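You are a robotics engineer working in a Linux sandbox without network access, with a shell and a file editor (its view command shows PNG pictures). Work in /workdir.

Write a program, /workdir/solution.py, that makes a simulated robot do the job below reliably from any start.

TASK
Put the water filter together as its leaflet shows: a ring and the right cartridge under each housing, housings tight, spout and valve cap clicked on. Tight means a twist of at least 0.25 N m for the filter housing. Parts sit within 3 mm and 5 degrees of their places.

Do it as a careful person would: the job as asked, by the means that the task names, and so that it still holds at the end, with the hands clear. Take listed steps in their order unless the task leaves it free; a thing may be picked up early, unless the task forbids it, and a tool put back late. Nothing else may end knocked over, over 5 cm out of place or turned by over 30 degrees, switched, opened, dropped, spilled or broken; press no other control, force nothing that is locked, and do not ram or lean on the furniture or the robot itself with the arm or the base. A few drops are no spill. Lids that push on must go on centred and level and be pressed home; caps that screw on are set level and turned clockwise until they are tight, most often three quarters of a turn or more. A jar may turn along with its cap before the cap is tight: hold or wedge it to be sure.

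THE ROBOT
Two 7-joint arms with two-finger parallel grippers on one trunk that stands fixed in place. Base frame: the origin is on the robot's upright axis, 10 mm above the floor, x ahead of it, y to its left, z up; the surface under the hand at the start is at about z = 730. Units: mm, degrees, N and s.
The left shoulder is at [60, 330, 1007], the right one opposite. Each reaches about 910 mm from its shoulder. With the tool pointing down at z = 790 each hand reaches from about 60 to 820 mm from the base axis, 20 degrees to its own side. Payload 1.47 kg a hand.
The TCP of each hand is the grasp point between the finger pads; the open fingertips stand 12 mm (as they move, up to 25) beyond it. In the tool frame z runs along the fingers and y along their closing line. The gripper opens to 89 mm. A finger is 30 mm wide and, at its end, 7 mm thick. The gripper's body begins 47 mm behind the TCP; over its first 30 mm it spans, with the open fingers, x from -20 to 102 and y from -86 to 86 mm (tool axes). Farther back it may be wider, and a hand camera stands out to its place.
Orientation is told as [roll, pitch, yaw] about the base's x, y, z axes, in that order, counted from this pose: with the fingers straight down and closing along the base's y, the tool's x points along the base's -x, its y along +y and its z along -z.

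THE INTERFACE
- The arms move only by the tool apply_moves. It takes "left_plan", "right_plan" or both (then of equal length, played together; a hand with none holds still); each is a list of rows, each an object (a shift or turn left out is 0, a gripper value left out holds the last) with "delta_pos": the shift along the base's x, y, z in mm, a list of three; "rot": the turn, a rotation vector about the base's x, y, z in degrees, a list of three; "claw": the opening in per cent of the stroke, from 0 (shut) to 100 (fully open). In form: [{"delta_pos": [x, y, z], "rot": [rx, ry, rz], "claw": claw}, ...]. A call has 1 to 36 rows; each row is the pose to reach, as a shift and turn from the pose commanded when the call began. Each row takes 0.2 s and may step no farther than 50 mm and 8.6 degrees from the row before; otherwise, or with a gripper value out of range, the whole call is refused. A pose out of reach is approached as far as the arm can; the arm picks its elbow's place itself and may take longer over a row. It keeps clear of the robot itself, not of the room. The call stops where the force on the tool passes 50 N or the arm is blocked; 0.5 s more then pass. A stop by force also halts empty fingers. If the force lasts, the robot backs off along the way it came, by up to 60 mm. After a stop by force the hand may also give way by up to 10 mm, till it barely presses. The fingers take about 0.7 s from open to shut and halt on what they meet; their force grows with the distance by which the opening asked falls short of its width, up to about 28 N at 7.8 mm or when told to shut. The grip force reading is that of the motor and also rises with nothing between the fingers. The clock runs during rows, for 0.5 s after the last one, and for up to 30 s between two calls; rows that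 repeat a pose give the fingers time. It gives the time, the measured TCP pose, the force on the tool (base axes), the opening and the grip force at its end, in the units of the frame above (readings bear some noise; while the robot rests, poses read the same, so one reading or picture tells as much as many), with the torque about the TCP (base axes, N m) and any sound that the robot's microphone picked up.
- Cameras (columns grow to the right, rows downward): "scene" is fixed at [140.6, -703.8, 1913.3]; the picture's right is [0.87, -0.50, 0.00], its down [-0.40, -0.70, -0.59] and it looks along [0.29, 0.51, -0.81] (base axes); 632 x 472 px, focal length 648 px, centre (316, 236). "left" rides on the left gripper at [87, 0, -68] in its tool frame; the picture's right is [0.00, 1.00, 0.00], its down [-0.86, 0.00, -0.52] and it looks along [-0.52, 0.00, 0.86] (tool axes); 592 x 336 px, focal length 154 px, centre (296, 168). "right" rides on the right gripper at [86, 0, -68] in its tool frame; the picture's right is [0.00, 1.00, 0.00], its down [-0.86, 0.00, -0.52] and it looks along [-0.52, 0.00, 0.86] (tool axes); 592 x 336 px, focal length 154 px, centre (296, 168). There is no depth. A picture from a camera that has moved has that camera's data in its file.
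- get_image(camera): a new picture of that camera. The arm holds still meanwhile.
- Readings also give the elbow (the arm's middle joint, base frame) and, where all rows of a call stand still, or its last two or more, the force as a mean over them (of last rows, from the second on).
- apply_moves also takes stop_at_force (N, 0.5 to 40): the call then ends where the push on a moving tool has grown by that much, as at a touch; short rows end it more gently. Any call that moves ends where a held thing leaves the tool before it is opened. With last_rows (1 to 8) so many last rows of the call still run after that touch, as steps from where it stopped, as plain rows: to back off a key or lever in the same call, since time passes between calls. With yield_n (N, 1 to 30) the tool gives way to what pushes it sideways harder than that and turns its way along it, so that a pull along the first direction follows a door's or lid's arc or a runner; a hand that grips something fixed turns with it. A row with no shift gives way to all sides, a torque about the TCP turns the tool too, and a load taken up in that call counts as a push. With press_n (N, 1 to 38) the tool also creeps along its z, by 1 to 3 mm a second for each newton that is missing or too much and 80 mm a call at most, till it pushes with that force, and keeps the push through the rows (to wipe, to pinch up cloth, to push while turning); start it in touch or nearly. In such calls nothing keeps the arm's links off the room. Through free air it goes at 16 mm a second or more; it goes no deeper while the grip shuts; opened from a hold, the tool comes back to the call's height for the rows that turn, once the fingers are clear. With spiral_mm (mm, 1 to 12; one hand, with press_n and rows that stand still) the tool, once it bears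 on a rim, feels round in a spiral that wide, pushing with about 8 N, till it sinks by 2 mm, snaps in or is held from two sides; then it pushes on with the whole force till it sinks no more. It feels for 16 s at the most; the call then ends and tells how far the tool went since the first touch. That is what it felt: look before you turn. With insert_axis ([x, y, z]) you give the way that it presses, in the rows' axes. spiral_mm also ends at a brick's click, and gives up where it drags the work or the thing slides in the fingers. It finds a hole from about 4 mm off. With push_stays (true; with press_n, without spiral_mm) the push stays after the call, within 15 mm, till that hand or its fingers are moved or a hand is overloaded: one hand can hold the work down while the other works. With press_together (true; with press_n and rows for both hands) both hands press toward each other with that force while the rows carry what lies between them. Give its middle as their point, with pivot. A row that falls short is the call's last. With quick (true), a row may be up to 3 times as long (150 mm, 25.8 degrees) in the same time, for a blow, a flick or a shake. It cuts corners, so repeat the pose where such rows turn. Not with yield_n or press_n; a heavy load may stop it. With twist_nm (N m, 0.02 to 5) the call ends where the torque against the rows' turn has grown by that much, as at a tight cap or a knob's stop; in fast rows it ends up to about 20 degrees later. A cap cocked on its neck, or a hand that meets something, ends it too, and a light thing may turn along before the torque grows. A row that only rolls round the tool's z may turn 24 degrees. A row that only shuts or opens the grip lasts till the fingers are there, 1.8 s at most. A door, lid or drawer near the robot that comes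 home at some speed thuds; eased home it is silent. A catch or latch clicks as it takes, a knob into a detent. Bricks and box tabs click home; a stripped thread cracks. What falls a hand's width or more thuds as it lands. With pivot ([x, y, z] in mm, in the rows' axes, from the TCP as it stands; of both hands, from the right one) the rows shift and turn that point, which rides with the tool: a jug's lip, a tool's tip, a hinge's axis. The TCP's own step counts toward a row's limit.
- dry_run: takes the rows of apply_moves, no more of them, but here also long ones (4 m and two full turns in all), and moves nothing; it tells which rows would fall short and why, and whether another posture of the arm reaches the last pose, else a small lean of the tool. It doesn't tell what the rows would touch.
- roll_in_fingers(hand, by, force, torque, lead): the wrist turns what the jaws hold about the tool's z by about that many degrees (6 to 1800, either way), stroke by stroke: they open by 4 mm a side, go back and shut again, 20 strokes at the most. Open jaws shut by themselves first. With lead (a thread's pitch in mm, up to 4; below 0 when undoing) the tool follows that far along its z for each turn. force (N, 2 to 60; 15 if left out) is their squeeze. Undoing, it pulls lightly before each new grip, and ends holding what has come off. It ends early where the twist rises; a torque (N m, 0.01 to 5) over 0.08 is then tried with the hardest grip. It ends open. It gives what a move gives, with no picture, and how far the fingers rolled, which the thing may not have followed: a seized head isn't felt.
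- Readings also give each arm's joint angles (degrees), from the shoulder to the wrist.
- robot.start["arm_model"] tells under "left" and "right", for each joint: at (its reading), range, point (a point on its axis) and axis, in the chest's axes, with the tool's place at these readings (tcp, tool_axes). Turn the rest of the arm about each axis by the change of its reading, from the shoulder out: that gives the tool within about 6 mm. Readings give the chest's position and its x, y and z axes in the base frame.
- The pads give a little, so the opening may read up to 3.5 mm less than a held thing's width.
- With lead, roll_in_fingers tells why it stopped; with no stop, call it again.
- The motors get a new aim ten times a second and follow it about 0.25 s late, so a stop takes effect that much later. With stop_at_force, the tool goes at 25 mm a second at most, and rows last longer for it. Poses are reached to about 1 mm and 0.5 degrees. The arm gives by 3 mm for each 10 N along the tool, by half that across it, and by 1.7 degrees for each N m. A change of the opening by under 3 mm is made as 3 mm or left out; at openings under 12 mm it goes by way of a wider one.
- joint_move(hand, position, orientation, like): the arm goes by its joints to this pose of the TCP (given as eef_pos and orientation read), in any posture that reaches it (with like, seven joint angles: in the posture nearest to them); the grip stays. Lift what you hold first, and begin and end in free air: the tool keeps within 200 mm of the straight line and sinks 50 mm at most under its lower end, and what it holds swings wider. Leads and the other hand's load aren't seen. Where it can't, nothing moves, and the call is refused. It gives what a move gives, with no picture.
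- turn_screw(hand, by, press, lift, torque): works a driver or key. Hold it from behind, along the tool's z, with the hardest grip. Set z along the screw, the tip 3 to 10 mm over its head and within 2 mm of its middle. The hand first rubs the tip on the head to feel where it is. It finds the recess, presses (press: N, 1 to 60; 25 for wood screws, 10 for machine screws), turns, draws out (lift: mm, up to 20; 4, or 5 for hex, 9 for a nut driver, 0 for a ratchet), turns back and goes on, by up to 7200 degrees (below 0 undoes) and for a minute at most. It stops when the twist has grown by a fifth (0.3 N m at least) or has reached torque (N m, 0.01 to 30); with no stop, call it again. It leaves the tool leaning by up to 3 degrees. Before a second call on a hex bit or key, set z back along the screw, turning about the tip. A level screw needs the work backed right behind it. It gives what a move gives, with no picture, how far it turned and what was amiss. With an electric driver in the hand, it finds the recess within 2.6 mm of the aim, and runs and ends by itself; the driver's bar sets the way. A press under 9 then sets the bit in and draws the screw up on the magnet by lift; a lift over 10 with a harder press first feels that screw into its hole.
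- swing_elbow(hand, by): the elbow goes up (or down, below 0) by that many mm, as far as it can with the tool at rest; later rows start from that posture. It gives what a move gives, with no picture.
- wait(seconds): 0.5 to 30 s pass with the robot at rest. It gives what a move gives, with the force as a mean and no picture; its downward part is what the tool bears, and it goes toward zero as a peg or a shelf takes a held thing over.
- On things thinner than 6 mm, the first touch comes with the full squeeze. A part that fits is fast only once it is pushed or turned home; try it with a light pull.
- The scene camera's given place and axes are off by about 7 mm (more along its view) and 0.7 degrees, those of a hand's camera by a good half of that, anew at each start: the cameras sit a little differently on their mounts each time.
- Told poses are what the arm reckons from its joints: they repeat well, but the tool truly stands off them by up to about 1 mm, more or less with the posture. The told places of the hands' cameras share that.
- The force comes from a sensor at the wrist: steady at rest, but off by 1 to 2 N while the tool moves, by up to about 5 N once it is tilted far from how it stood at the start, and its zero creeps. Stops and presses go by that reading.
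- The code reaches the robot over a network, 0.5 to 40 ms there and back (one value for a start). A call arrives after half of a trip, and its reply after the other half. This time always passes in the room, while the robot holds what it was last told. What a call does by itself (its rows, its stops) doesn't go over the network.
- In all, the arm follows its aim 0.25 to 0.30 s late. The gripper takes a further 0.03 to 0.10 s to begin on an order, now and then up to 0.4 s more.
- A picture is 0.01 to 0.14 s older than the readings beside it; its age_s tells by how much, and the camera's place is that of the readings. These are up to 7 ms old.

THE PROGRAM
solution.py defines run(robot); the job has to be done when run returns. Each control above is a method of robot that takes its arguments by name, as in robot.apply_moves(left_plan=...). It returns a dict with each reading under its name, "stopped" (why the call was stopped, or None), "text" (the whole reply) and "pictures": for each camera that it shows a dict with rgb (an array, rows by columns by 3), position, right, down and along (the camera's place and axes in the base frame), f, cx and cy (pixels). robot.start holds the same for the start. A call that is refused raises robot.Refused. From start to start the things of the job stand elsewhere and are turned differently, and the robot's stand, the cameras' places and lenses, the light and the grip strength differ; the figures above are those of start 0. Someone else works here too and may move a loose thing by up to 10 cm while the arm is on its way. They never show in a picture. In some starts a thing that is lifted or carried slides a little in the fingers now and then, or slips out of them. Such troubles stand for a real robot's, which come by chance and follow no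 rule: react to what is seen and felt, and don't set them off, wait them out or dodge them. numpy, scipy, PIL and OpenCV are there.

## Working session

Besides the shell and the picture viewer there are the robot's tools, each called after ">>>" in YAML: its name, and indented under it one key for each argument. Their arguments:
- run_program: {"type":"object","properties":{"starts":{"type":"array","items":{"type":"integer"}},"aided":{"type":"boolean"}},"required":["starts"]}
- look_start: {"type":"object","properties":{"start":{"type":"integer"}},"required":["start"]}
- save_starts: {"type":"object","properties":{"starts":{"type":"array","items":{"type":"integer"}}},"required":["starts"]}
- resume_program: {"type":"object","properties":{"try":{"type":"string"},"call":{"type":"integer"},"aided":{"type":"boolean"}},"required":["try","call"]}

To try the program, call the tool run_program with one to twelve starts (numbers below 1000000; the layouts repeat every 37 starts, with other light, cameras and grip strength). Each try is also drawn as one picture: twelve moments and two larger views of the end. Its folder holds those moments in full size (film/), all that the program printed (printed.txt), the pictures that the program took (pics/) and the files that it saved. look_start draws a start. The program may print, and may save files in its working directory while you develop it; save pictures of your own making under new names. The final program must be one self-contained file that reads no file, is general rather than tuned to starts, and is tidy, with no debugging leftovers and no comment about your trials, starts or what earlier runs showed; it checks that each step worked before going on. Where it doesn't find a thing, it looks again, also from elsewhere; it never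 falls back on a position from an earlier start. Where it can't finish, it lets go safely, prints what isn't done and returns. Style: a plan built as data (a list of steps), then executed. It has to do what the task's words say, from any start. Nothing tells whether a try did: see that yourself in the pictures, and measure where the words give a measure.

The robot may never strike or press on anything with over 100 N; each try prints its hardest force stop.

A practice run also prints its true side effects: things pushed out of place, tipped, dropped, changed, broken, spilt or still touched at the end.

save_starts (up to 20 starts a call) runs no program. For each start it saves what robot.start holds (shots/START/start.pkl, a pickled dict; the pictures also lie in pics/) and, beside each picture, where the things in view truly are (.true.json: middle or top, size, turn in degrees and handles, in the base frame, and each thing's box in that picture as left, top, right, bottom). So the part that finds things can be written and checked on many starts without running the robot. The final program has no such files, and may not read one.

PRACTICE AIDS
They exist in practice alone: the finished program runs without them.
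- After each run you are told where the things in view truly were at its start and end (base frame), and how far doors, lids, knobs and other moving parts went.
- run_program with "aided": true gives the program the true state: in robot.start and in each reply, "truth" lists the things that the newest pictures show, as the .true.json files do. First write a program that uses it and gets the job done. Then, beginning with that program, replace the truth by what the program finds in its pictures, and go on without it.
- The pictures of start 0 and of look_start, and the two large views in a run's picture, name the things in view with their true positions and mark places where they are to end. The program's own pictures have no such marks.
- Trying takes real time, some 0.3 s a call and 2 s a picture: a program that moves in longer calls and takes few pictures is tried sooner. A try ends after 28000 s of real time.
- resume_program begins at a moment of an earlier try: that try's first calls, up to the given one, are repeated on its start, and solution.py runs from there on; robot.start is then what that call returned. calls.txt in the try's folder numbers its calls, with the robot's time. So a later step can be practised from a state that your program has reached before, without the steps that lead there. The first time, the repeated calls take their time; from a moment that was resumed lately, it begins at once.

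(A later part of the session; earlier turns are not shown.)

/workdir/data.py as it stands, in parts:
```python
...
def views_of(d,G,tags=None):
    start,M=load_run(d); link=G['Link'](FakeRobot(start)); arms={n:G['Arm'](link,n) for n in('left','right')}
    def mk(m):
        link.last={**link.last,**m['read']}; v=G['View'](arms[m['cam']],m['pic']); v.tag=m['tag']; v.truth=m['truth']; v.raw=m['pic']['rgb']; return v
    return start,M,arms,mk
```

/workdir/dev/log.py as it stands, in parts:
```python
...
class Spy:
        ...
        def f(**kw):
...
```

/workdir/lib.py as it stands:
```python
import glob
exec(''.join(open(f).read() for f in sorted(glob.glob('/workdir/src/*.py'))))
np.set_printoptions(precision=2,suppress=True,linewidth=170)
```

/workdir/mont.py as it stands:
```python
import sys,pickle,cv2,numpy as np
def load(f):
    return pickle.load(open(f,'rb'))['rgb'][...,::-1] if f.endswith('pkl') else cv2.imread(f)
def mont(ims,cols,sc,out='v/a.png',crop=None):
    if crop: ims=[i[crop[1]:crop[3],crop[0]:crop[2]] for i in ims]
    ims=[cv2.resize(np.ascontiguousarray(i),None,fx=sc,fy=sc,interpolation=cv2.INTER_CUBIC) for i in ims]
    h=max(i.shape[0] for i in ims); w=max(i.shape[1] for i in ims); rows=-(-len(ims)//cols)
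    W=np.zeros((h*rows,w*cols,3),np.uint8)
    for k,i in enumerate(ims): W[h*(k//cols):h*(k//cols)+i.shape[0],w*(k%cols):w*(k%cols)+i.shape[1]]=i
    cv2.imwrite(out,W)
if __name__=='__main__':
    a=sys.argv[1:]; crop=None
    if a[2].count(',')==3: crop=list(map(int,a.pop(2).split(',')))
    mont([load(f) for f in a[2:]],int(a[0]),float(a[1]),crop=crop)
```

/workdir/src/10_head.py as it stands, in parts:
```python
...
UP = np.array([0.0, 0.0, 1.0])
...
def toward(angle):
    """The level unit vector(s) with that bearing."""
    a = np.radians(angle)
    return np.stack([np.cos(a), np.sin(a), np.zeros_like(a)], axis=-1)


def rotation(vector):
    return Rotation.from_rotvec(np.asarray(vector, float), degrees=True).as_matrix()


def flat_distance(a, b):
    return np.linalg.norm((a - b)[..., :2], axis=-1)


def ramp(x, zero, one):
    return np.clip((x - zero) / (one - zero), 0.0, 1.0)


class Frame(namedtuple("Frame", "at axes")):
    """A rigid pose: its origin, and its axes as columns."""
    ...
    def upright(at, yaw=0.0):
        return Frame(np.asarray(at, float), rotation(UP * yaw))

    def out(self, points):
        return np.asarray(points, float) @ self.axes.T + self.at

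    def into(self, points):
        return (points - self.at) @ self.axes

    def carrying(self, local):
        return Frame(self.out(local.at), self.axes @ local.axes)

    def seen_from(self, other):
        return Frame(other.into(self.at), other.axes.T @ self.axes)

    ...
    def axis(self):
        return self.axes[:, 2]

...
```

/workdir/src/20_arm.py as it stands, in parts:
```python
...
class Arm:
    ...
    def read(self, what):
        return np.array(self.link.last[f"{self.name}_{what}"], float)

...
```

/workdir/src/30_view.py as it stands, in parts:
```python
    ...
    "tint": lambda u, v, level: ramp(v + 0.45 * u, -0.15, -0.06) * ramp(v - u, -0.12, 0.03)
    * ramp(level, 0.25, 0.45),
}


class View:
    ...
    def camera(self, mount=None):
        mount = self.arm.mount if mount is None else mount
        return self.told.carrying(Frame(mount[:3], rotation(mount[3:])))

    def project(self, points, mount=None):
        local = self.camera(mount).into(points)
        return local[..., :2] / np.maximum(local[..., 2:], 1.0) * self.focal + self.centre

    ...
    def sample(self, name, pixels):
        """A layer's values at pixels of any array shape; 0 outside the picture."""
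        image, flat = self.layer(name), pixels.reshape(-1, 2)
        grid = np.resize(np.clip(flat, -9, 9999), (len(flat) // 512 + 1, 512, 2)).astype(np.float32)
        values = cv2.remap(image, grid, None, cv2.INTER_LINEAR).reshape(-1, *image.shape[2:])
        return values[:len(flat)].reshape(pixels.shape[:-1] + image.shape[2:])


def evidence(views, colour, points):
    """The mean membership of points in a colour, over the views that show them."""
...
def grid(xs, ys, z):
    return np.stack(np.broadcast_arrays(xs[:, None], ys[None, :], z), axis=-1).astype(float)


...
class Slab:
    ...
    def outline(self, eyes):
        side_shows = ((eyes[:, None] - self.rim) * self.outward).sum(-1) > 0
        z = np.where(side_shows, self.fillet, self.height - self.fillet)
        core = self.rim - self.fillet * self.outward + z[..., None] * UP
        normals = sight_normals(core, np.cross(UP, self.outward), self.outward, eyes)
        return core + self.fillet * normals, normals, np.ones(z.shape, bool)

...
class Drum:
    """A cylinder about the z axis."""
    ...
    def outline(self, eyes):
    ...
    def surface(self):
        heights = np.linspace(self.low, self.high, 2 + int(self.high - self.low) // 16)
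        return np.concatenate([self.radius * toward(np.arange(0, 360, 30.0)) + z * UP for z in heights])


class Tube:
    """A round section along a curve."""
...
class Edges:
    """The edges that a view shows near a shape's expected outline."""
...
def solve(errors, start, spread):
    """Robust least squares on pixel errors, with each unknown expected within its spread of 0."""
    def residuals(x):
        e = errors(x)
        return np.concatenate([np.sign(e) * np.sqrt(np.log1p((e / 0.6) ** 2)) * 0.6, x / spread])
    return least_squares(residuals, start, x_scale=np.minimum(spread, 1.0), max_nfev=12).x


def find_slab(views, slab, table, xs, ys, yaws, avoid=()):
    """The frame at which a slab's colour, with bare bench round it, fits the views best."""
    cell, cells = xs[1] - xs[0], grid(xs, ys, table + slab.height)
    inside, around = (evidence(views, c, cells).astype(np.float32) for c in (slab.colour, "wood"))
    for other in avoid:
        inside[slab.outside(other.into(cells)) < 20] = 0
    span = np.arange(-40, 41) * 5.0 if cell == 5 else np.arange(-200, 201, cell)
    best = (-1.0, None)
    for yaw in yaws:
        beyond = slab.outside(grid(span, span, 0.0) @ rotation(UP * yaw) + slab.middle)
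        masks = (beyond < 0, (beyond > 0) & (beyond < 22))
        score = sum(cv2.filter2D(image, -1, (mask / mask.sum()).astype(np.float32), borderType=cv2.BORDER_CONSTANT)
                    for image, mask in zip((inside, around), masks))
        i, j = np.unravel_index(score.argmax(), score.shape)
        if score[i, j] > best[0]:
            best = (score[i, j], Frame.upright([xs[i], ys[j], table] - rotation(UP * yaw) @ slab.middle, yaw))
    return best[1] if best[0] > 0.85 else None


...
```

View /workdir/v/a.png

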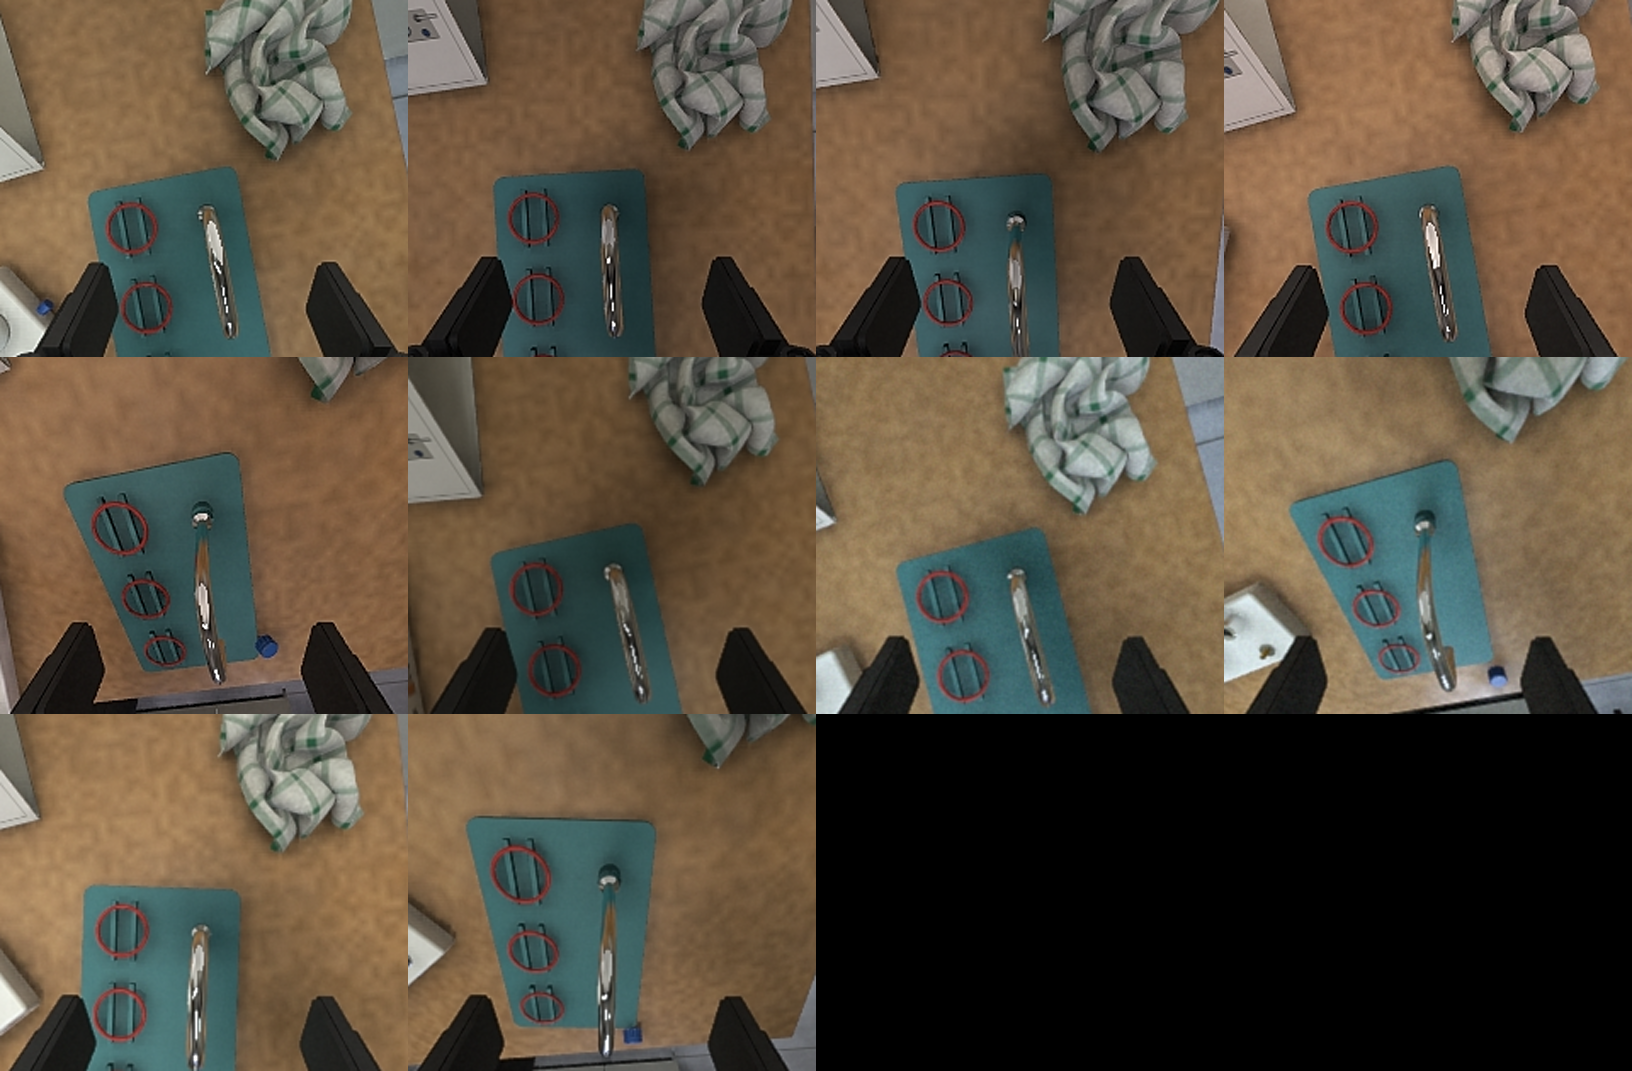

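```bash
cd /workdir && cat dev/e3.py dev/e4.py | head -70; python mont.py 4 1.6 166,30,426,250 runs/007_start21/p00[0-9].pkl runs/008_start21/p00[2-7].pkl
```

```text
def run(robot):
    x=X(robot); T=x.truth; h='left'; z0=732
    by=50.55; Rb=Rz(by); o=V(481,-139,z0)+Rb@[-34,0,0]
    x.rel('right',[0,0,120]); posture(x,'right',[400,-480,1000],-50)
    posture(x,h,[450,150,980],-60)
    c=V(460,92,832); R=down(-60)
    x.go(h,c+[0,0,60],R,claw=cl(60)); x.pic(h)
    x.go(h,c+[0,0,-3],R,step=20); x.say(h,'at'); x.grip(h,0); x.say(h,'grip'); x.rel(h,[0,0,110]); x.say(h,'lift');x.pic(h); show(x,'ceramic')
    t=o+Rb@[85,0,0]; R=down(by-90-180)
    x.go(h,t+[0,0,190],down(-130));x.go(h,t+[0,0,89+62],R);x.go(h,t+[0,0,89+62],R); x.say(h,'over'); x.pic(h); show(x,'ceramic')
    x.go(h,t+[0,0,89+25],R,step=5,stop_at_force=6); x.say(h,'down'); x.pic(h); show(x,'ceramic')
    x.go(h,hold=8,press_n=20); x.say(h,'press'); x.pic(h); show(x,'ceramic')
    x.grip(h,cl(55)); x.rel(h,[0,0,70])
    c=V(480,199,836); R=down(-191)
    x.go(h,c+[0,0,80],R,claw=cl(75)); x.pic(h)
    x.go(h,c+[0,0,-12],R,step=20); x.say(h,'at'); x.grip(h,0); x.say(h,'grip'); x.rel(h,[0,0,135]); x.say(h,'lift');x.pic(h); show(x,'housing')
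    R=down(by-90-180)
    x.go(h,t+[0,0,84+135],R);x.go(h,t+[0,0,84+135],R); x.say(h,'over'); x.pic(h); show(x,'housing')
    x.go(h,t+[0,0,84+25],R,step=5,stop_at_force=6); x.say(h,'down'); x.pic(h); show(x,'housing')
    x.go(h,hold=4,press_n=10,spiral_mm=4); x.say(h,'press'); x.pic(h); show(x,'housing')
    for i in range(4):
        x.up(robot.roll_in_fingers(hand=h,by=240,force=40,torque=.35,lead=3)); x.say(h,'roll'); x.pic(h); show(x,'housing'); show(x,'base')
def run(robot):
    x=X(robot); T=x.truth; h='left'; z0=732
    by=50.8; Rb=Rz(by); o=V(480,-137.5,z0)+Rb@[-34,0,0]
    x.go(h,[512.6,-98,852],down(135)); x.grip(h,0); x.say(h,'grip')
    for i in range(16):
        x.up(robot.apply_moves(left_plan=[dict(rot=[0,0,-3])]*4)); x.say(h,'tw')
        if i%4==3: x.pic(h); print([(t['centre'],t['yaw']) for t in x.things('housing')[:1]+x.things('base')])
    print(x.last['text'],list(x.last))
    x.grip(h,cl(66)); x.rel(h,[0,0,80])
    x.go(h,[400,350,1000],down(-150))
    h='right'
    c=V(314,-444,750); R=down(-100)
    x.go(h,c+[0,0,90],R,claw=cl(50))
    x.go(h,c+[0,0,19],R,step=20); x.grip(h,0); x.say(h,'grip'); x.rel(h,[0,0,170])
    t=V(584.6,-50.4,z0); R=down(by-180)
    x.go(h,t+[0,0,190],R);x.go(h,t+[0,0,28.5+50],R);x.go(h,t+[0,0,28.5+48],R); x.say(h,'over'); x.pic(h); show(x,'valve')
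    for i in range(16):
        x.up(robot.apply_moves(right_plan=[dict(delta_pos=[0,0,-1.5])]*2)); x.say(h,'dn')
        if i%4==3: x.pic(h); show(x,'valve')
```

View /workdir/v/a.png

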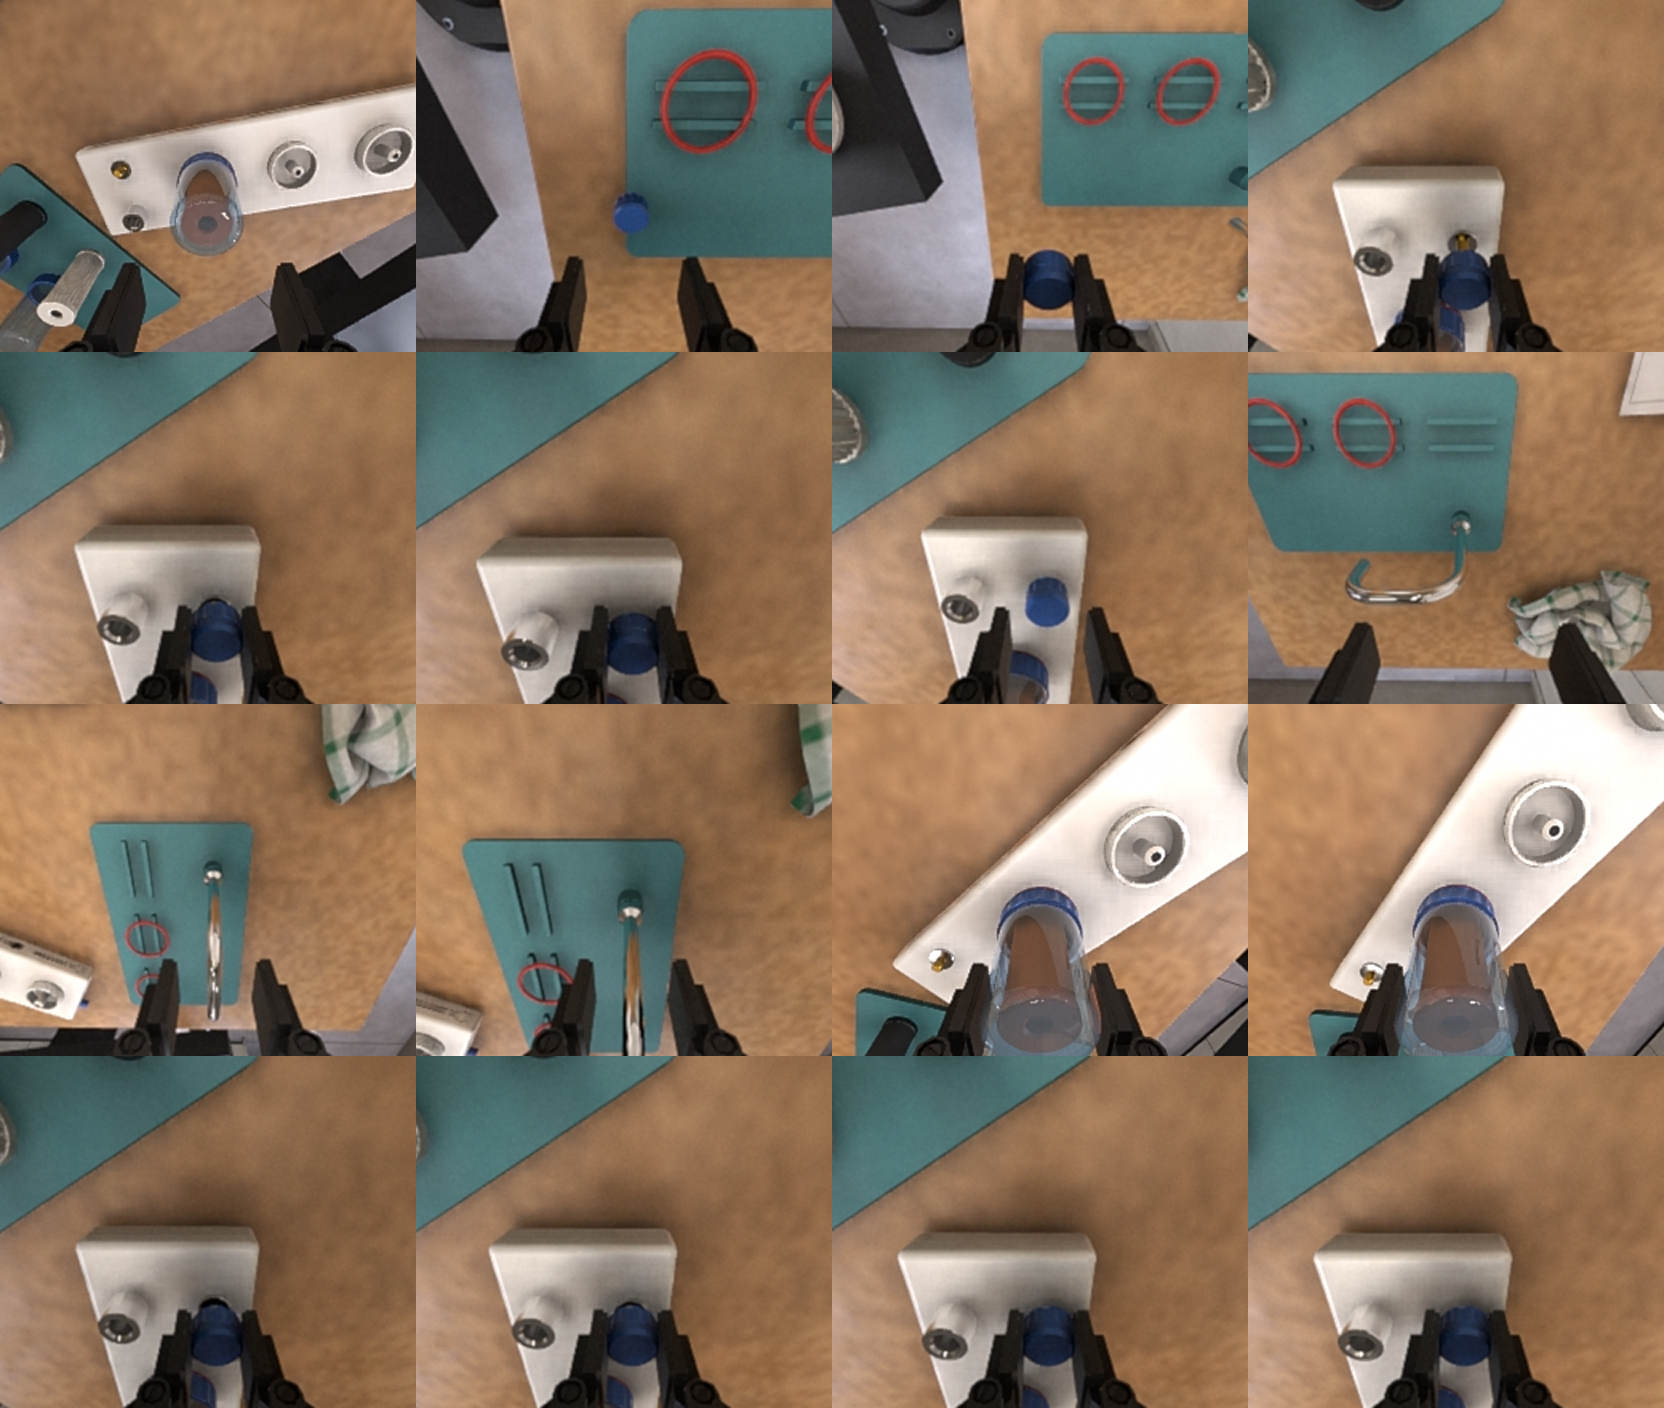

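```bash
cd /workdir && cat > t_col.py <<'E'
from lib import *; from data import *; from mont import *
import sys
ims=[]
for r,i in [(27,16),(0,16),(29,14),(9,27),(4,10),(8,29)]:
    start,M,arms,mk=views_of(f'009_start{r}',globals()); v=mk(M[i])
    L=v.layer
    ims+=[np.clip(v.rgb,0,255).astype(np.uint8)[...,::-1], (255*np.dstack([L('blue'),L('tint')*.6,L('red')])).astype(np.uint8),(255*np.dstack([L('black'),L('white'),L('orange')])).astype(np.uint8)]
mont(ims,3,1.5,crop=(116,70,476,260))
E
python t_col.py
```

```text
(no output)
```

View /workdir/v/a.png

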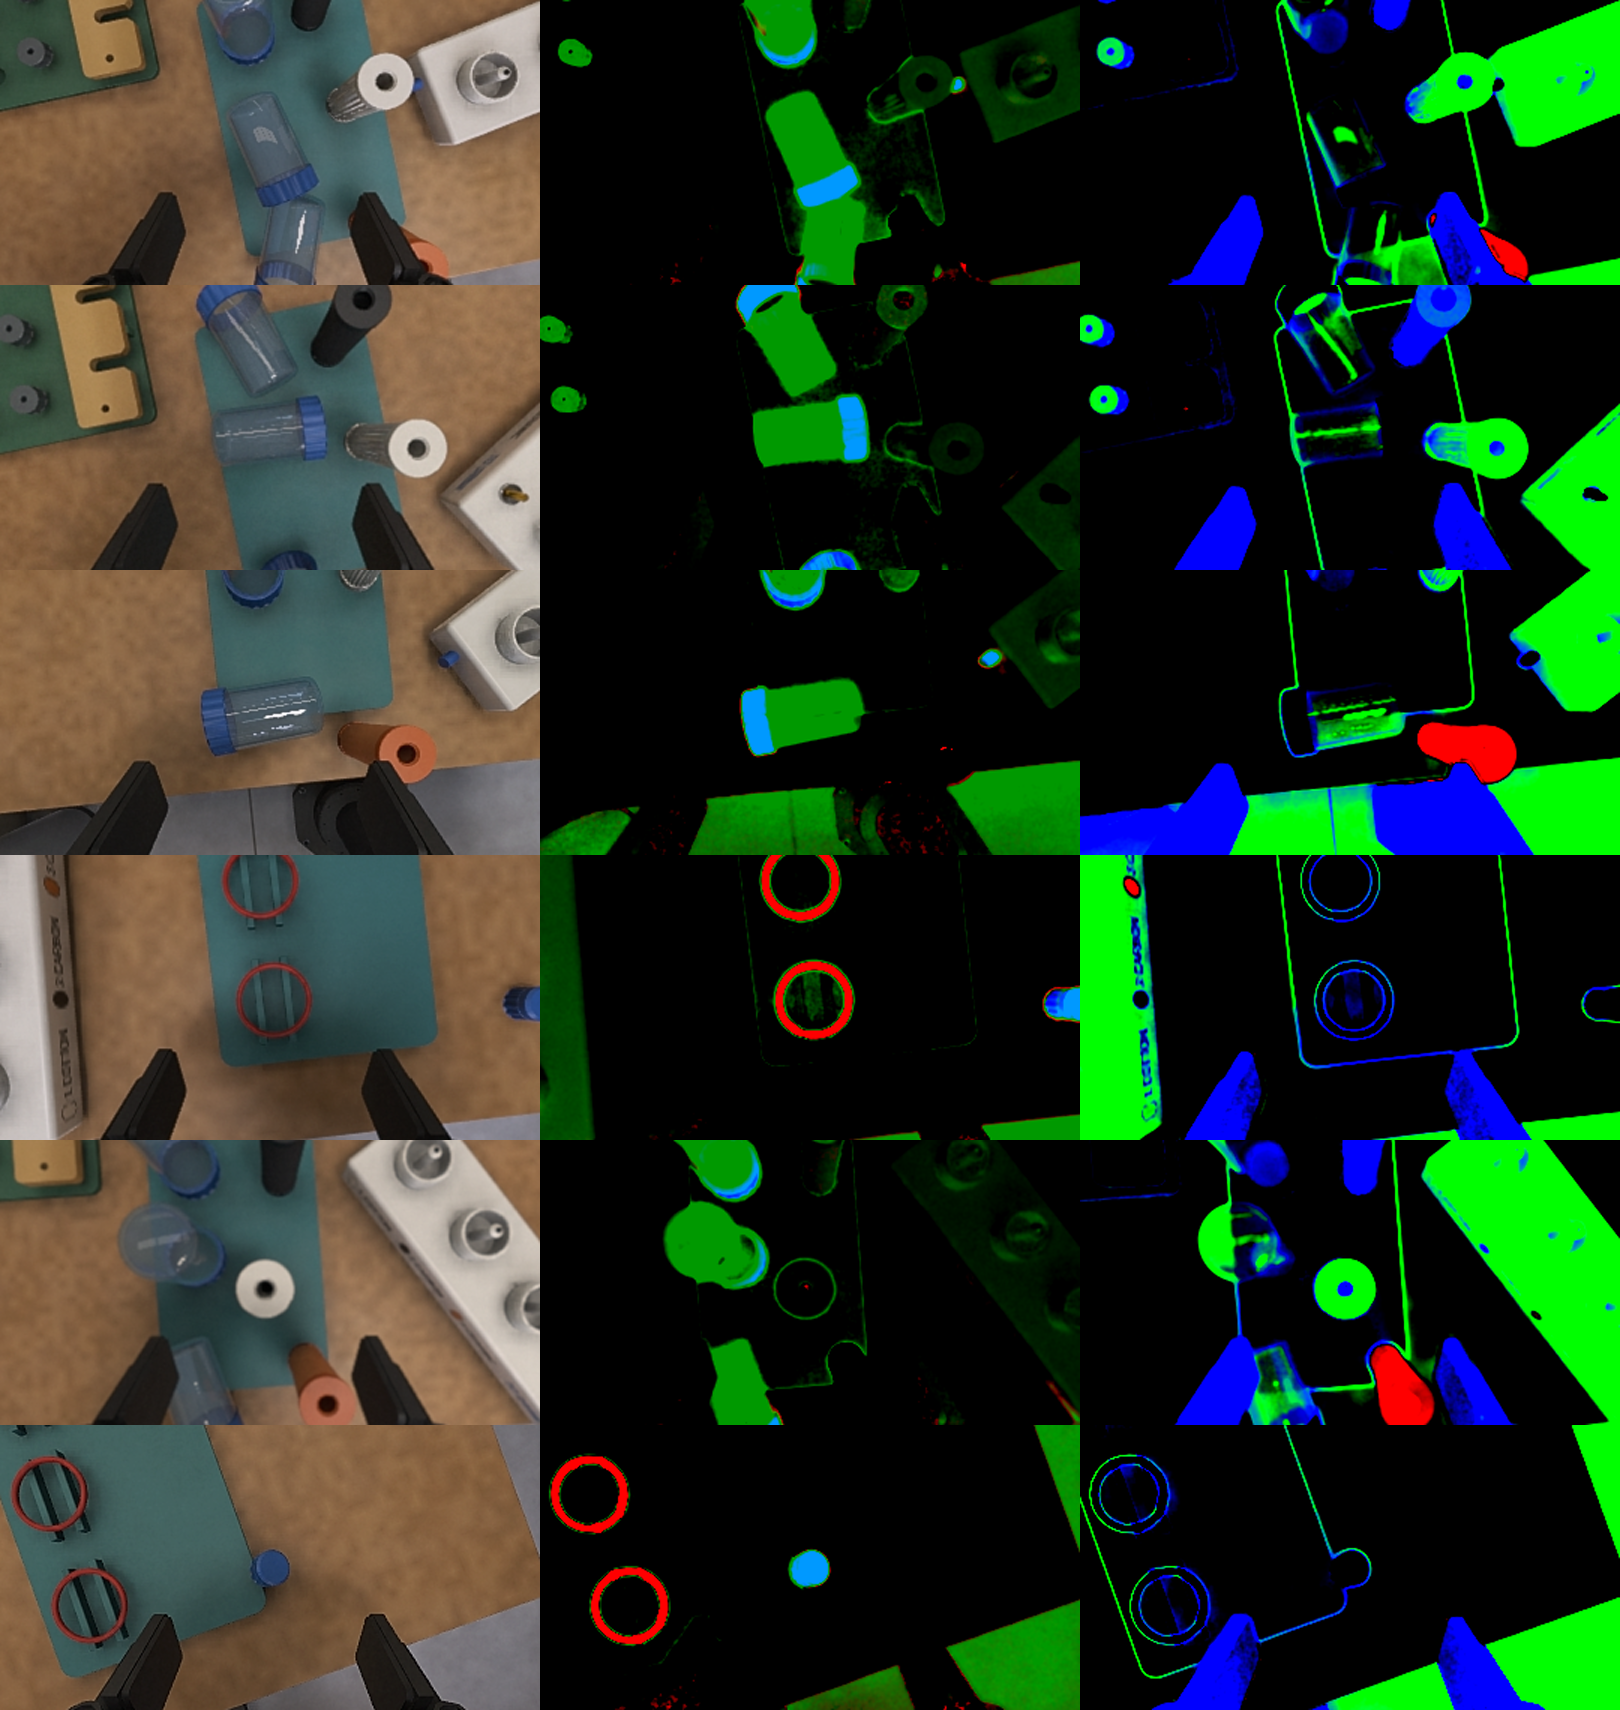

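```bash
cd /workdir && python - <<'E'
import re
s=open('src/30_view.py').read()
s=s.replace('''    * ramp(level, 0.25, 0.45),
}''','''    * ramp(level, 0.25, 0.45),
    "chrome": lambda u, v, level: ramp(np.hypot(u - 0.08, v + 0.08), 0.32, 0.2),
}''')
s=s.replace('''    span = np.arange(-40, 41) * 5.0 if cell == 5 else np.arange(-200, 201, cell)
''','''    span = np.arange(-200, 201, cell)
''')
open('src/30_view.py','w').write(s)
E
cat > src/40_parts.py <<'E'
# ---------------------------------------------------------------- the parts
# A part's origin is the middle of its foot, and z is its axis.

class Kind:
    """A sort of part: its shapes, how wide it is in the fingers and the heights to take it at."""

    def __init__(self, name, count, shapes, height, radius, width, holds):
        self.name, self.count, self.shapes = name, count, shapes
        self.height, self.radius, self.width, self.holds = height, radius, width, holds
        self.middle = UP * height / 2
        self.surface = np.concatenate([shape.surface for shape in shapes])

    def distance(self, points):
        return np.min([shape.distance(points) for shape in self.shapes], axis=0)


def cartridge(name, colour):
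    return Kind(f"{name} cartridge", 1, [Drum(colour, 18.2, 0, 92)], 92, 18.2, 36.4, (87, 76, 64))


def swan_neck():
    bend = np.radians(np.arange(0, 181, 9.0))
    arch = np.column_stack([38 - 38 * np.cos(bend), 0 * bend, 113 + 38 * np.sin(bend)])
    return np.concatenate([np.arange(3, 113, 5.0)[:, None] * UP, arch])


RING = Kind("sealing ring", 3, [Tube("red", 2.0, 26 * toward(np.arange(0, 360, 8.0)) + 2 * UP)], 4, 28, 8.8, (0,))
COTTON, CARBON, CERAMIC = cartridge("cotton", "white"), cartridge("carbon", "black"), cartridge("ceramic", "orange")
HOUSING = Kind("housing", 3, [Drum("tint", 26.3, 16, 94, (1,)), Drum("blue", 28.5, 0, 16, (-1,), 2.0)],
               96, 28.5, 52.4, (84, 72, 60))
CAP = Kind("valve cap", 1, [Drum("blue", 13.5, 0, 19)], 19, 13.5, 26.8, (28,))
SPOUT = Kind("spout", 1, [Tube("chrome", 5.0, swan_neck())], 156, 5, 10.0, (116, 100, 84))


def agreement(kind, ats, axes, views, margin):
    """For each of many poses, how far the views show the kind's colours inside its outline only."""
    total = count = 0.0
    for view, shape in product(views, kind.shapes):
        points, normals, counts = shape.outline(np.einsum("ni,nij->nj", view.camera().at - ats, axes))
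        inner, outer = (view.project((points + step * normals) @ axes.transpose(0, 2, 1) + ats[:, None])
                        for step in (-min(margin, shape.radius), margin))
        weight = shape.weight * counts * view.sample("open", inner) * view.sample("open", outer)
        total += (weight * (view.sample(shape.colour, inner) - 0.7 * view.sample(shape.colour, outer))).sum(1)
        count += weight.sum(1)
    return total / np.maximum(count, 30.0)


def climb(kind, seeds, views, shift, turn):
    """From the seed frames, the best frame that a narrowing random search finds, and its score."""
    random = np.random.default_rng(0)
    middles, axes = np.array([s.out(kind.middle) for s in seeds]), np.array([s.axes for s in seeds])
    for scale in 0.75 ** np.arange(9):
        ats = middles - axes @ kind.middle
        scores = agreement(kind, ats, axes, views, 2.0 + 4 * scale)
        best = np.argsort(-scores)[:8]
        found = Frame(ats[best[0]], axes[best[0]]), float(scores[best[0]])
        noise = random.normal(size=(96, 6)) * scale * (np.arange(96) >= len(best))[:, None]
        parents = np.resize(best, 96)
        middles, axes = middles[parents] + noise[:, :3] * shift, rotation(noise[:, 3:] * turn) @ axes[parents]
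    return found


def refine(shapes, frame, views, anchor, spread, reaches=(3, 2)):
    """Fit outlines to edges.  spread tells how far the frame may shift and turn in the anchor's axes.

    Gives the frame, and the share of the expected outline that was found there.
    """
    local, x = frame.seen_from(anchor), np.zeros(6)

    def placed(x):
        return anchor.carrying(Frame(x[:3], rotation(x[3:]))).carrying(local)

    def errors(x):
        return np.concatenate([e.errors(placed(x)) for e in edges])

    for reach in reaches:
        edges = [Edges(view, shape, placed(x), reach) for view, shape in product(views, shapes)]
        x = solve(errors, x, np.array(spread, float))
    return placed(x), (abs(errors(x)) < 1.2).sum() / max(sum(e.expected for e in edges), 12)


def resting(kind):
    """The ways a part can rest with its middle over the origin."""
    frames = [Frame.upright([0, 0, 0])]
    for yaw in range(0, 0 if kind is RING else 360, 30):
        axes = rotation(UP * yaw) @ rotation([90, 0, 0])
        frames.append(Frame(UP * kind.radius - axes @ kind.middle, axes))
    return frames


def search(kind, views, spots, count):
    """Up to count well-fitting (frame, score) pairs of parts that rest near any of the spots."""
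    ats, axes = [], []
    for way in resting(kind):
        core = kind.surface[::4] if kind is RING else UP * kind.height * np.array([[0.2], [0.5], [0.8]])
        likely = evidence(views, kind.shapes[0].colour, spots[:, None] + way.out(core)).mean(1)
        ats.extend(spots[likely > (0.12 if kind is RING else 0.5)] + way.at)
        axes.extend([way.axes] * (len(ats) - len(axes)))
    ats, axes, found = np.reshape(ats, (-1, 3)), np.reshape(axes, (-1, 3, 3)), []
    if not len(ats):
        return found
    scores = np.concatenate([agreement(kind, ats[i:i + 500], axes[i:i + 500], views, 7.0)
                             for i in range(0, len(ats), 500)])
    middles = ats + axes @ kind.middle
    for _ in range(count + 2):
        if scores.max() < 0.1:
            break
        close = flat_distance(middles, middles[scores.argmax()]) < 35
        seeds = [Frame(ats[i], axes[i]) for i in np.argsort(-scores * close)[:8]]
        frame, score = climb(kind, seeds, views, np.array([5, 5, 3]), np.array([5, 5, 10]))
        scores[close | (flat_distance(middles, frame.out(kind.middle)) < 35)] = 0
        found.append((frame, score))
    kept = []
    for frame, score in sorted(found, key=lambda pair: -pair[1]):
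        if all(kind.distance(other.into(frame.out(kind.middle))) > 15 and flat_distance(other.at, frame.at) > 20
               for other, _ in kept):
            kept.append((frame, score))
    return kept


E
cat > t_parts.py <<'E'
from lib import *; from data import *; from mont import *
import time,sys
cal=pickle.load(open('cal9.pkl','rb'))
K={'sealing ring':RING,'cotton cartridge':COTTON,'carbon cartridge':CARBON,'ceramic cartridge':CERAMIC,'filter housing':HOUSING,'valve cap':CAP}
def err(k,f,T,n):
    c=f.out(k.middle); t=min((t for t in T if t['name']==n),key=lambda t:np.linalg.norm(c-t['centre']))
    return '%s t%.0f'%(np.round(c-t['centre'],1),f.tilt-t['tilt'])
for r in [0,4,8,9,27,29,35,30]:
    start,M,arms,mk=views_of(f'009_start{r}',globals())
    F,mo=cal[r]; z=F[0][0][2]
    for n in arms: arms[n].mount=mo[n]
    S=[mk(m) for m in M if m['cam']!='scene' and m['tag']=='survey']
    spots=grid(np.arange(280,900,8.),np.arange(-720,600,8.),z+5).reshape(-1,3)
    print('==',r)
    for n,k in K.items():
        t=time.time(); R=search(k,S,spots,k.count)
        print(' ',n[:7],'%.1fs'%(time.time()-t),*['%.2f %s|'%(s,err(k,f,start['truth'],n) if i<k.count else '') for i,(f,s) in enumerate(R)])
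E
python t_parts.py
```

```text
== 0
  sealing 0.3s 0.90 [ 0.8 -1.2  0.3] t0| 0.88 [ 0.5 -1.   0.5] t1| 0.87 [ 0.7 -1.   0.8] t2| 0.20 | 0.20 |
  cotton  5.5s 0.85 [ 0.9 -0.5  2.5] t1| 0.59 | 0.58 |
  carbon  0.9s 0.65 [2.2 1.  1.7] t3| 0.37 |
  ceramic 0.4s 0.80 [ 0.4  0.4 -0.3] t0|
  filter  2.7s 0.50 [-2.1 -0.5 -0.1] t-2| 0.49 [0.9 1.1 1.7] t-0| 0.41 [-0.6 -4.7  2.9] t0|
  valve c 0.3s 0.60 [-12.4 648.5  14.1] t96| 0.35 | 0.29 |
== 4
  sealing 0.3s 0.86 [ 0.8 -0.2 -0.3] t1| 0.85 [ 1.1 -0.5 -0.4] t2| 0.81 [ 0.5  0.6 -0.6] t0| 0.20 |
  cotton  7.6s 0.83 [-0.9 -2.8  8.1] t3| 0.60 | 0.52 |
  carbon  1.0s 0.62 [ 1.8  2.5 -0.1] t4| 0.37 |
  ceramic 0.3s 0.53 [-1.2  5.3 -3.2] t3|
  filter  4.8s 0.52 [5.5 1.2 4.4] t-1| 0.49 [-2.8  1.6 -2.5] t8| 0.39 [ 5.2  7.4 -7.5] t11|
  valve c 0.3s 0.56 [ 1.5 -0.1  2.2] t88| 0.52 | 0.23 |
== 8
  sealing 0.3s 0.89 [ 0.7 -0.8 -0.8] t2| 0.88 [ 0.1 -0.4 -0.5] t1| 0.87 [ 0.6 -0.8 -1.7] t1| 0.20 | 0.19 |
  cotton  5.0s 0.83 [ 0.7 -0.7  1.9] t1| 0.58 | 0.57 |
  carbon  1.2s 0.62 [ 0.2 -0.2  1.4] t2| 0.43 | 0.38 |
  ceramic 0.4s 0.63 [-1.7 -1.2  2.5] t3|
  filter  2.6s 0.39 [-0.8  0.2  1.5] t2| 0.36 [-0.6  0.5  2. ] t2| 0.36 [-2.7  1.8  1.3] t6| 0.23 |
  valve c 0.3s 0.59 [-0.6  1.2  2.7] t68|
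== 9
  sealing 0.3s 0.86 [ 0.5 -1.5  0.1] t2| 0.85 [-0.  -1.4  0.5] t0| 0.85 [ 0.1 -0.7  1.3] t1| 0.19 | 0.19 |
  cotton  4.9s 0.79 [ 0.2 -1.4  3.9] t2| 0.58 | 0.52 |
  carbon  1.0s 0.54 [ 2.5  3.1 -0.2] t4| 0.38 | 0.36 |
  ceramic 0.4s 0.60 [ 3.3 -1.7  2.9] t5|
  filter  2.7s 0.52 [-2.3  2.   2.9] t6| 0.48 [-1.   0.7  2.5] t6| 0.45 [2.  1.2 4.9] t-6| 0.28 |
  valve c 0.3s 0.41 [223.1 778.6   7. ] t89| 0.36 | 0.36 |
== 27
  sealing 0.3s 0.83 [ 0.2 -0.1  0.5] t1| 0.82 [ 0.1 -0.4 -0.1] t2| 0.81 [-0.4 -0.6 -2.1] t4| 0.22 | 0.20 |
  cotton  5.1s 0.79 [-1.5 -0.8  1.1] t0| 0.58 | 0.52 |
  carbon  0.8s 0.62 [ 0.6  1.5 -0.6] t4|
  ceramic 0.4s 0.66 [-2.2 -0.6  0.2] t3|
  filter  2.8s 0.59 [ 1.2 -2.9 -3.2] t3| 0.56 [-5.1  1.8  1. ] t7| 0.54 [ 2.6 -2.3  0.4] t-1|
  valve c 0.3s 0.56 [214.  694.2  13.7] t92| 0.41 | 0.39 |
== 29
  sealing 0.3s 0.88 [1.3 0.3 0.2] t1| 0.88 [ 1.3  1.4 -0. ] t1| 0.87 [0.7 0.1 0.3] t1| 0.18 | 0.16 |
  cotton  5.3s 0.89 [0.5 2.3 1.2] t1| 0.59 | 0.59 |
  carbon  0.8s 0.65 [ 1.   4.  -0.5] t3|
  ceramic 0.4s 0.74 [0.6 1.1 0.2] t1|
  filter  2.5s 0.47 [-4.6  6.   1.7] t10| 0.44 [-0.9  4.   3.4] t4| 0.40 [ 3.  -0.7  1.1] t-4| 0.20 |
  valve c 0.3s 0.54 [ 1.1  1.6 -4.9] t51| 0.27 |
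== 35
  sealing 0.3s 0.87 [-0.5  0.  -0.7] t3| 0.85 [ 0.2  0.  -1.5] t3| 0.85 [-0.2  0.6 -0.3] t2| 0.21 | 0.18 |
  cotton  5.0s 0.86 [ 0.9 -0.8  0.3] t1| 0.59 | 0.56 |
  carbon  1.3s 0.57 [ 2.6  1.4 -1.7] t4| 0.38 |
  ceramic 0.4s 0.88 [ 0.6  0.2 -0.5] t1|
  filter  1.9s 0.50 [-4.2  2.2  0.6] t10| 0.47 [-2.   3.5 -3.1] t3| 0.32 [ 0.4  0.1 -1.8] t3|
  valve c 0.3s 0.60 [-0.6 -2.  -1.6] t96| 0.54 | 0.35 |
== 30
  sealing 0.3s 0.84 [ 1.3 -0.6  0.3] t1| 0.83 [ 0.3 -0.9  0.6] t1| 0.82 [ 0.3 -0.2  0.2] t1| 0.20 | 0.19 |
  cotton  5.6s 0.83 [-0.  -0.6  2.1] t1| 0.62 | 0.58 |
  carbon  0.8s 0.62 [2.  3.6 0. ] t3| 0.39 | 0.38 |
  ceramic 0.4s 0.60 [ 0.2  3.  -0.9] t4|
  filter  3.3s 0.47 [ 1.1  1.2 -0.8] t-2| 0.44 [1.  0.9 1. ] t1| 0.44 [-3.1  2.4 -0.1] t5| 0.22 | 0.20 |
  valve c 0.3s 0.34 [2.7 6.1 4.1] t90| 0.33 | 0.29 |
```

```bash
cd /workdir && cat > draw.py <<'E'
import cv2,numpy as np
def overlay(v,items,centre=None,half=50,sc=5):
    im=cv2.resize(np.clip(v.rgb,0,255).astype(np.uint8)[...,::-1],None,fx=sc,fy=sc,interpolation=cv2.INTER_CUBIC)
    for shapes,f in items:
        for sh in shapes:
            p,n,c=(a[0] for a in sh.outline(f.into(v.camera().at)[None]))
            for q in v.project(f.out(p[c])): cv2.circle(im,tuple(int(x) for x in np.clip((q+.5)*sc,-1e4,1e4)),1,(0,255,255),-1)
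    if centre is None: return im
    u,w=((v.project(centre)+.5)*sc).astype(int); h=half*sc
    im=cv2.copyMakeBorder(im,h,h,h,h,0); u=np.clip(u,0,im.shape[1]-2*h); w=np.clip(w,0,im.shape[0]-2*h)
    return im[w:w+2*h,u:u+2*h]
E
cat > t_close.py <<'E'
from lib import *; from data import *; from mont import *; from draw import *
import time,sys
cal=pickle.load(open('cal9.pkl','rb'))
K={'sealing ring':RING,'cotton cartridge':COTTON,'carbon cartridge':CARBON,'ceramic cartridge':CERAMIC,'filter housing':HOUSING,'valve cap':CAP}
def err(k,f,T,n):
    c=f.out(k.middle); t=min((t for t in T if t['name']==n),key=lambda t:np.linalg.norm(c-t['centre']))
    return '%s t%.1f'%(np.round(c-t['centre'],1),f.tilt-t['tilt'])+('L' if t['tilt']>15 else '')
ims=[]
for n,k in K.items():
  if len(sys.argv)>1 and sys.argv[1] not in n: continue
  for r in [0,4,8,9,27,29,35,30]:
    start,M,arms,mk=views_of(f'009_start{r}',globals())
    F,mo=cal[r]; z=F[0][0][2]
    for a in arms: arms[a].mount=mo[a]
    for i,m in enumerate(M[:-1]):
        if m['tag']!='above '+n: continue
        V=[mk(m),mk(M[i+1])]; c=V[1].tool.at
        spots=grid(np.arange(-24,25,8.)+c[0]+3,np.arange(-24,25,8.)+c[1]-2,z+5).reshape(-1,3)
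        t=time.time(); R=search(k,V,spots,0)
        if not R: print(r,n,'none'); continue
        f,s=R[0]
        g,sh=refine(k.shapes,f,V,Frame.upright(f.out(k.middle)),[5,5,5,10,10,10],(4,3,2))
        print(r,n[:7],'%.1fs %.2f'%(time.time()-t,s),err(k,f,V[1].truth,n),'-> %.2f'%sh,err(k,g,V[1].truth,n))
        ims+=[overlay(v,[(k.shapes,g)],g.out(k.middle),*((25,5) if k is CAP else (65,2))) for v in V]
mont(ims[:24],6,1)
E
python t_close.py ring; python t_close.py cartr; python t_close.py cap
```

```text
0 sealing 0.1s 0.12 [-36.4  31.5 -11.6] t25.7 -> 0.09 [-36.7  31.8 -11.8] t26.5
4 sealing ring none
8 sealing ring none
9 sealing ring none
27 sealing ring none
29 sealing ring none
35 sealing ring none
30 sealing ring none
0 cotton  0.1s 0.35 [-133.4   48.3    1.6] t19.2 -> 0.24 [-134.4   46.9    1.3] t21.5
4 cotton  0.1s 0.36 [-132.2   56.6    2.4] t16.9 -> 0.15 [-133.6   57.2    7.2] t27.6
8 cotton cartridge none
9 cotton cartridge none
27 cotton  0.1s 0.64 [-256.9  112.8  -28.8] t87.1 -> 0.45 [-252.9  112.7  -27.1] t88.0
29 cotton cartridge none
35 cotton  0.1s 0.34 [-218.4   21.6  -28.3] t81.4 -> 0.16 [-219.    19.7  -26.3] t83.5
30 cotton  0.1s 0.45 [-183.2    6.7  -26.2] t73.7 -> 0.31 [-184.2    6.3  -25. ] t77.6
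0 carbon  0.1s 0.36 [-254.3    3.8    2.5] t24.1 -> 0.23 [-252.5    0.3   -0.1] t17.0
4 carbon cartridge none
8 carbon cartridge none
9 carbon  0.1s 0.32 [-211.4  -33.6    3.5] t7.3 -> 0.33 [-208.9  -35.7    7. ] t8.2
27 carbon cartridge none
29 carbon  0.1s 0.32 [-259.5  -68.2    0.8] t16.6 -> 0.17 [-260.5  -64.9    0.9] t16.0
35 carbon cartridge none
30 carbon  0.1s 0.30 [-256.4  -20.1   -7.2] t16.2 -> 0.26 [-256.   -23.4   -6.7] t20.1
0 ceramic cartridge none
4 ceramic cartridge none
8 ceramic cartridge none
9 ceramic 0.1s 0.94 [ -6.2  -6.5 -12.3] t2.5 -> 0.88 [-3.4 -3.8 -8.2] t3.3
27 ceramic cartridge none
29 ceramic 0.1s 0.99 [ 1.5 -0.7  0.9] t1.7 -> 0.97 [ 1.2 -1.1 -0.5] t1.1
35 ceramic 0.1s 0.99 [ 0.6 -0.3 -0.2] t1.3 -> 1.00 [ 0.9 -0.3 -0.2] t0.6
30 ceramic cartridge none
0 valve cap none
4 valve cap none
8 valve cap none
9 valve cap none
27 valve cap none
29 valve cap none
35 valve cap none
30 valve cap noneTraceback (most recent call last):
  File "/workdir/t_close.py", line 25, in <module>
    mont(ims[:24],6,1)
    ~~~~^^^^^^^^^^^^^^
  File "/workdir/mont.py", line 7, in mont
    h=max(i.shape[0] for i in ims); w=max(i.shape[1] for i in ims); rows=-(-len(ims)//cols)
ValueError: max() iterable argument is empty
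```

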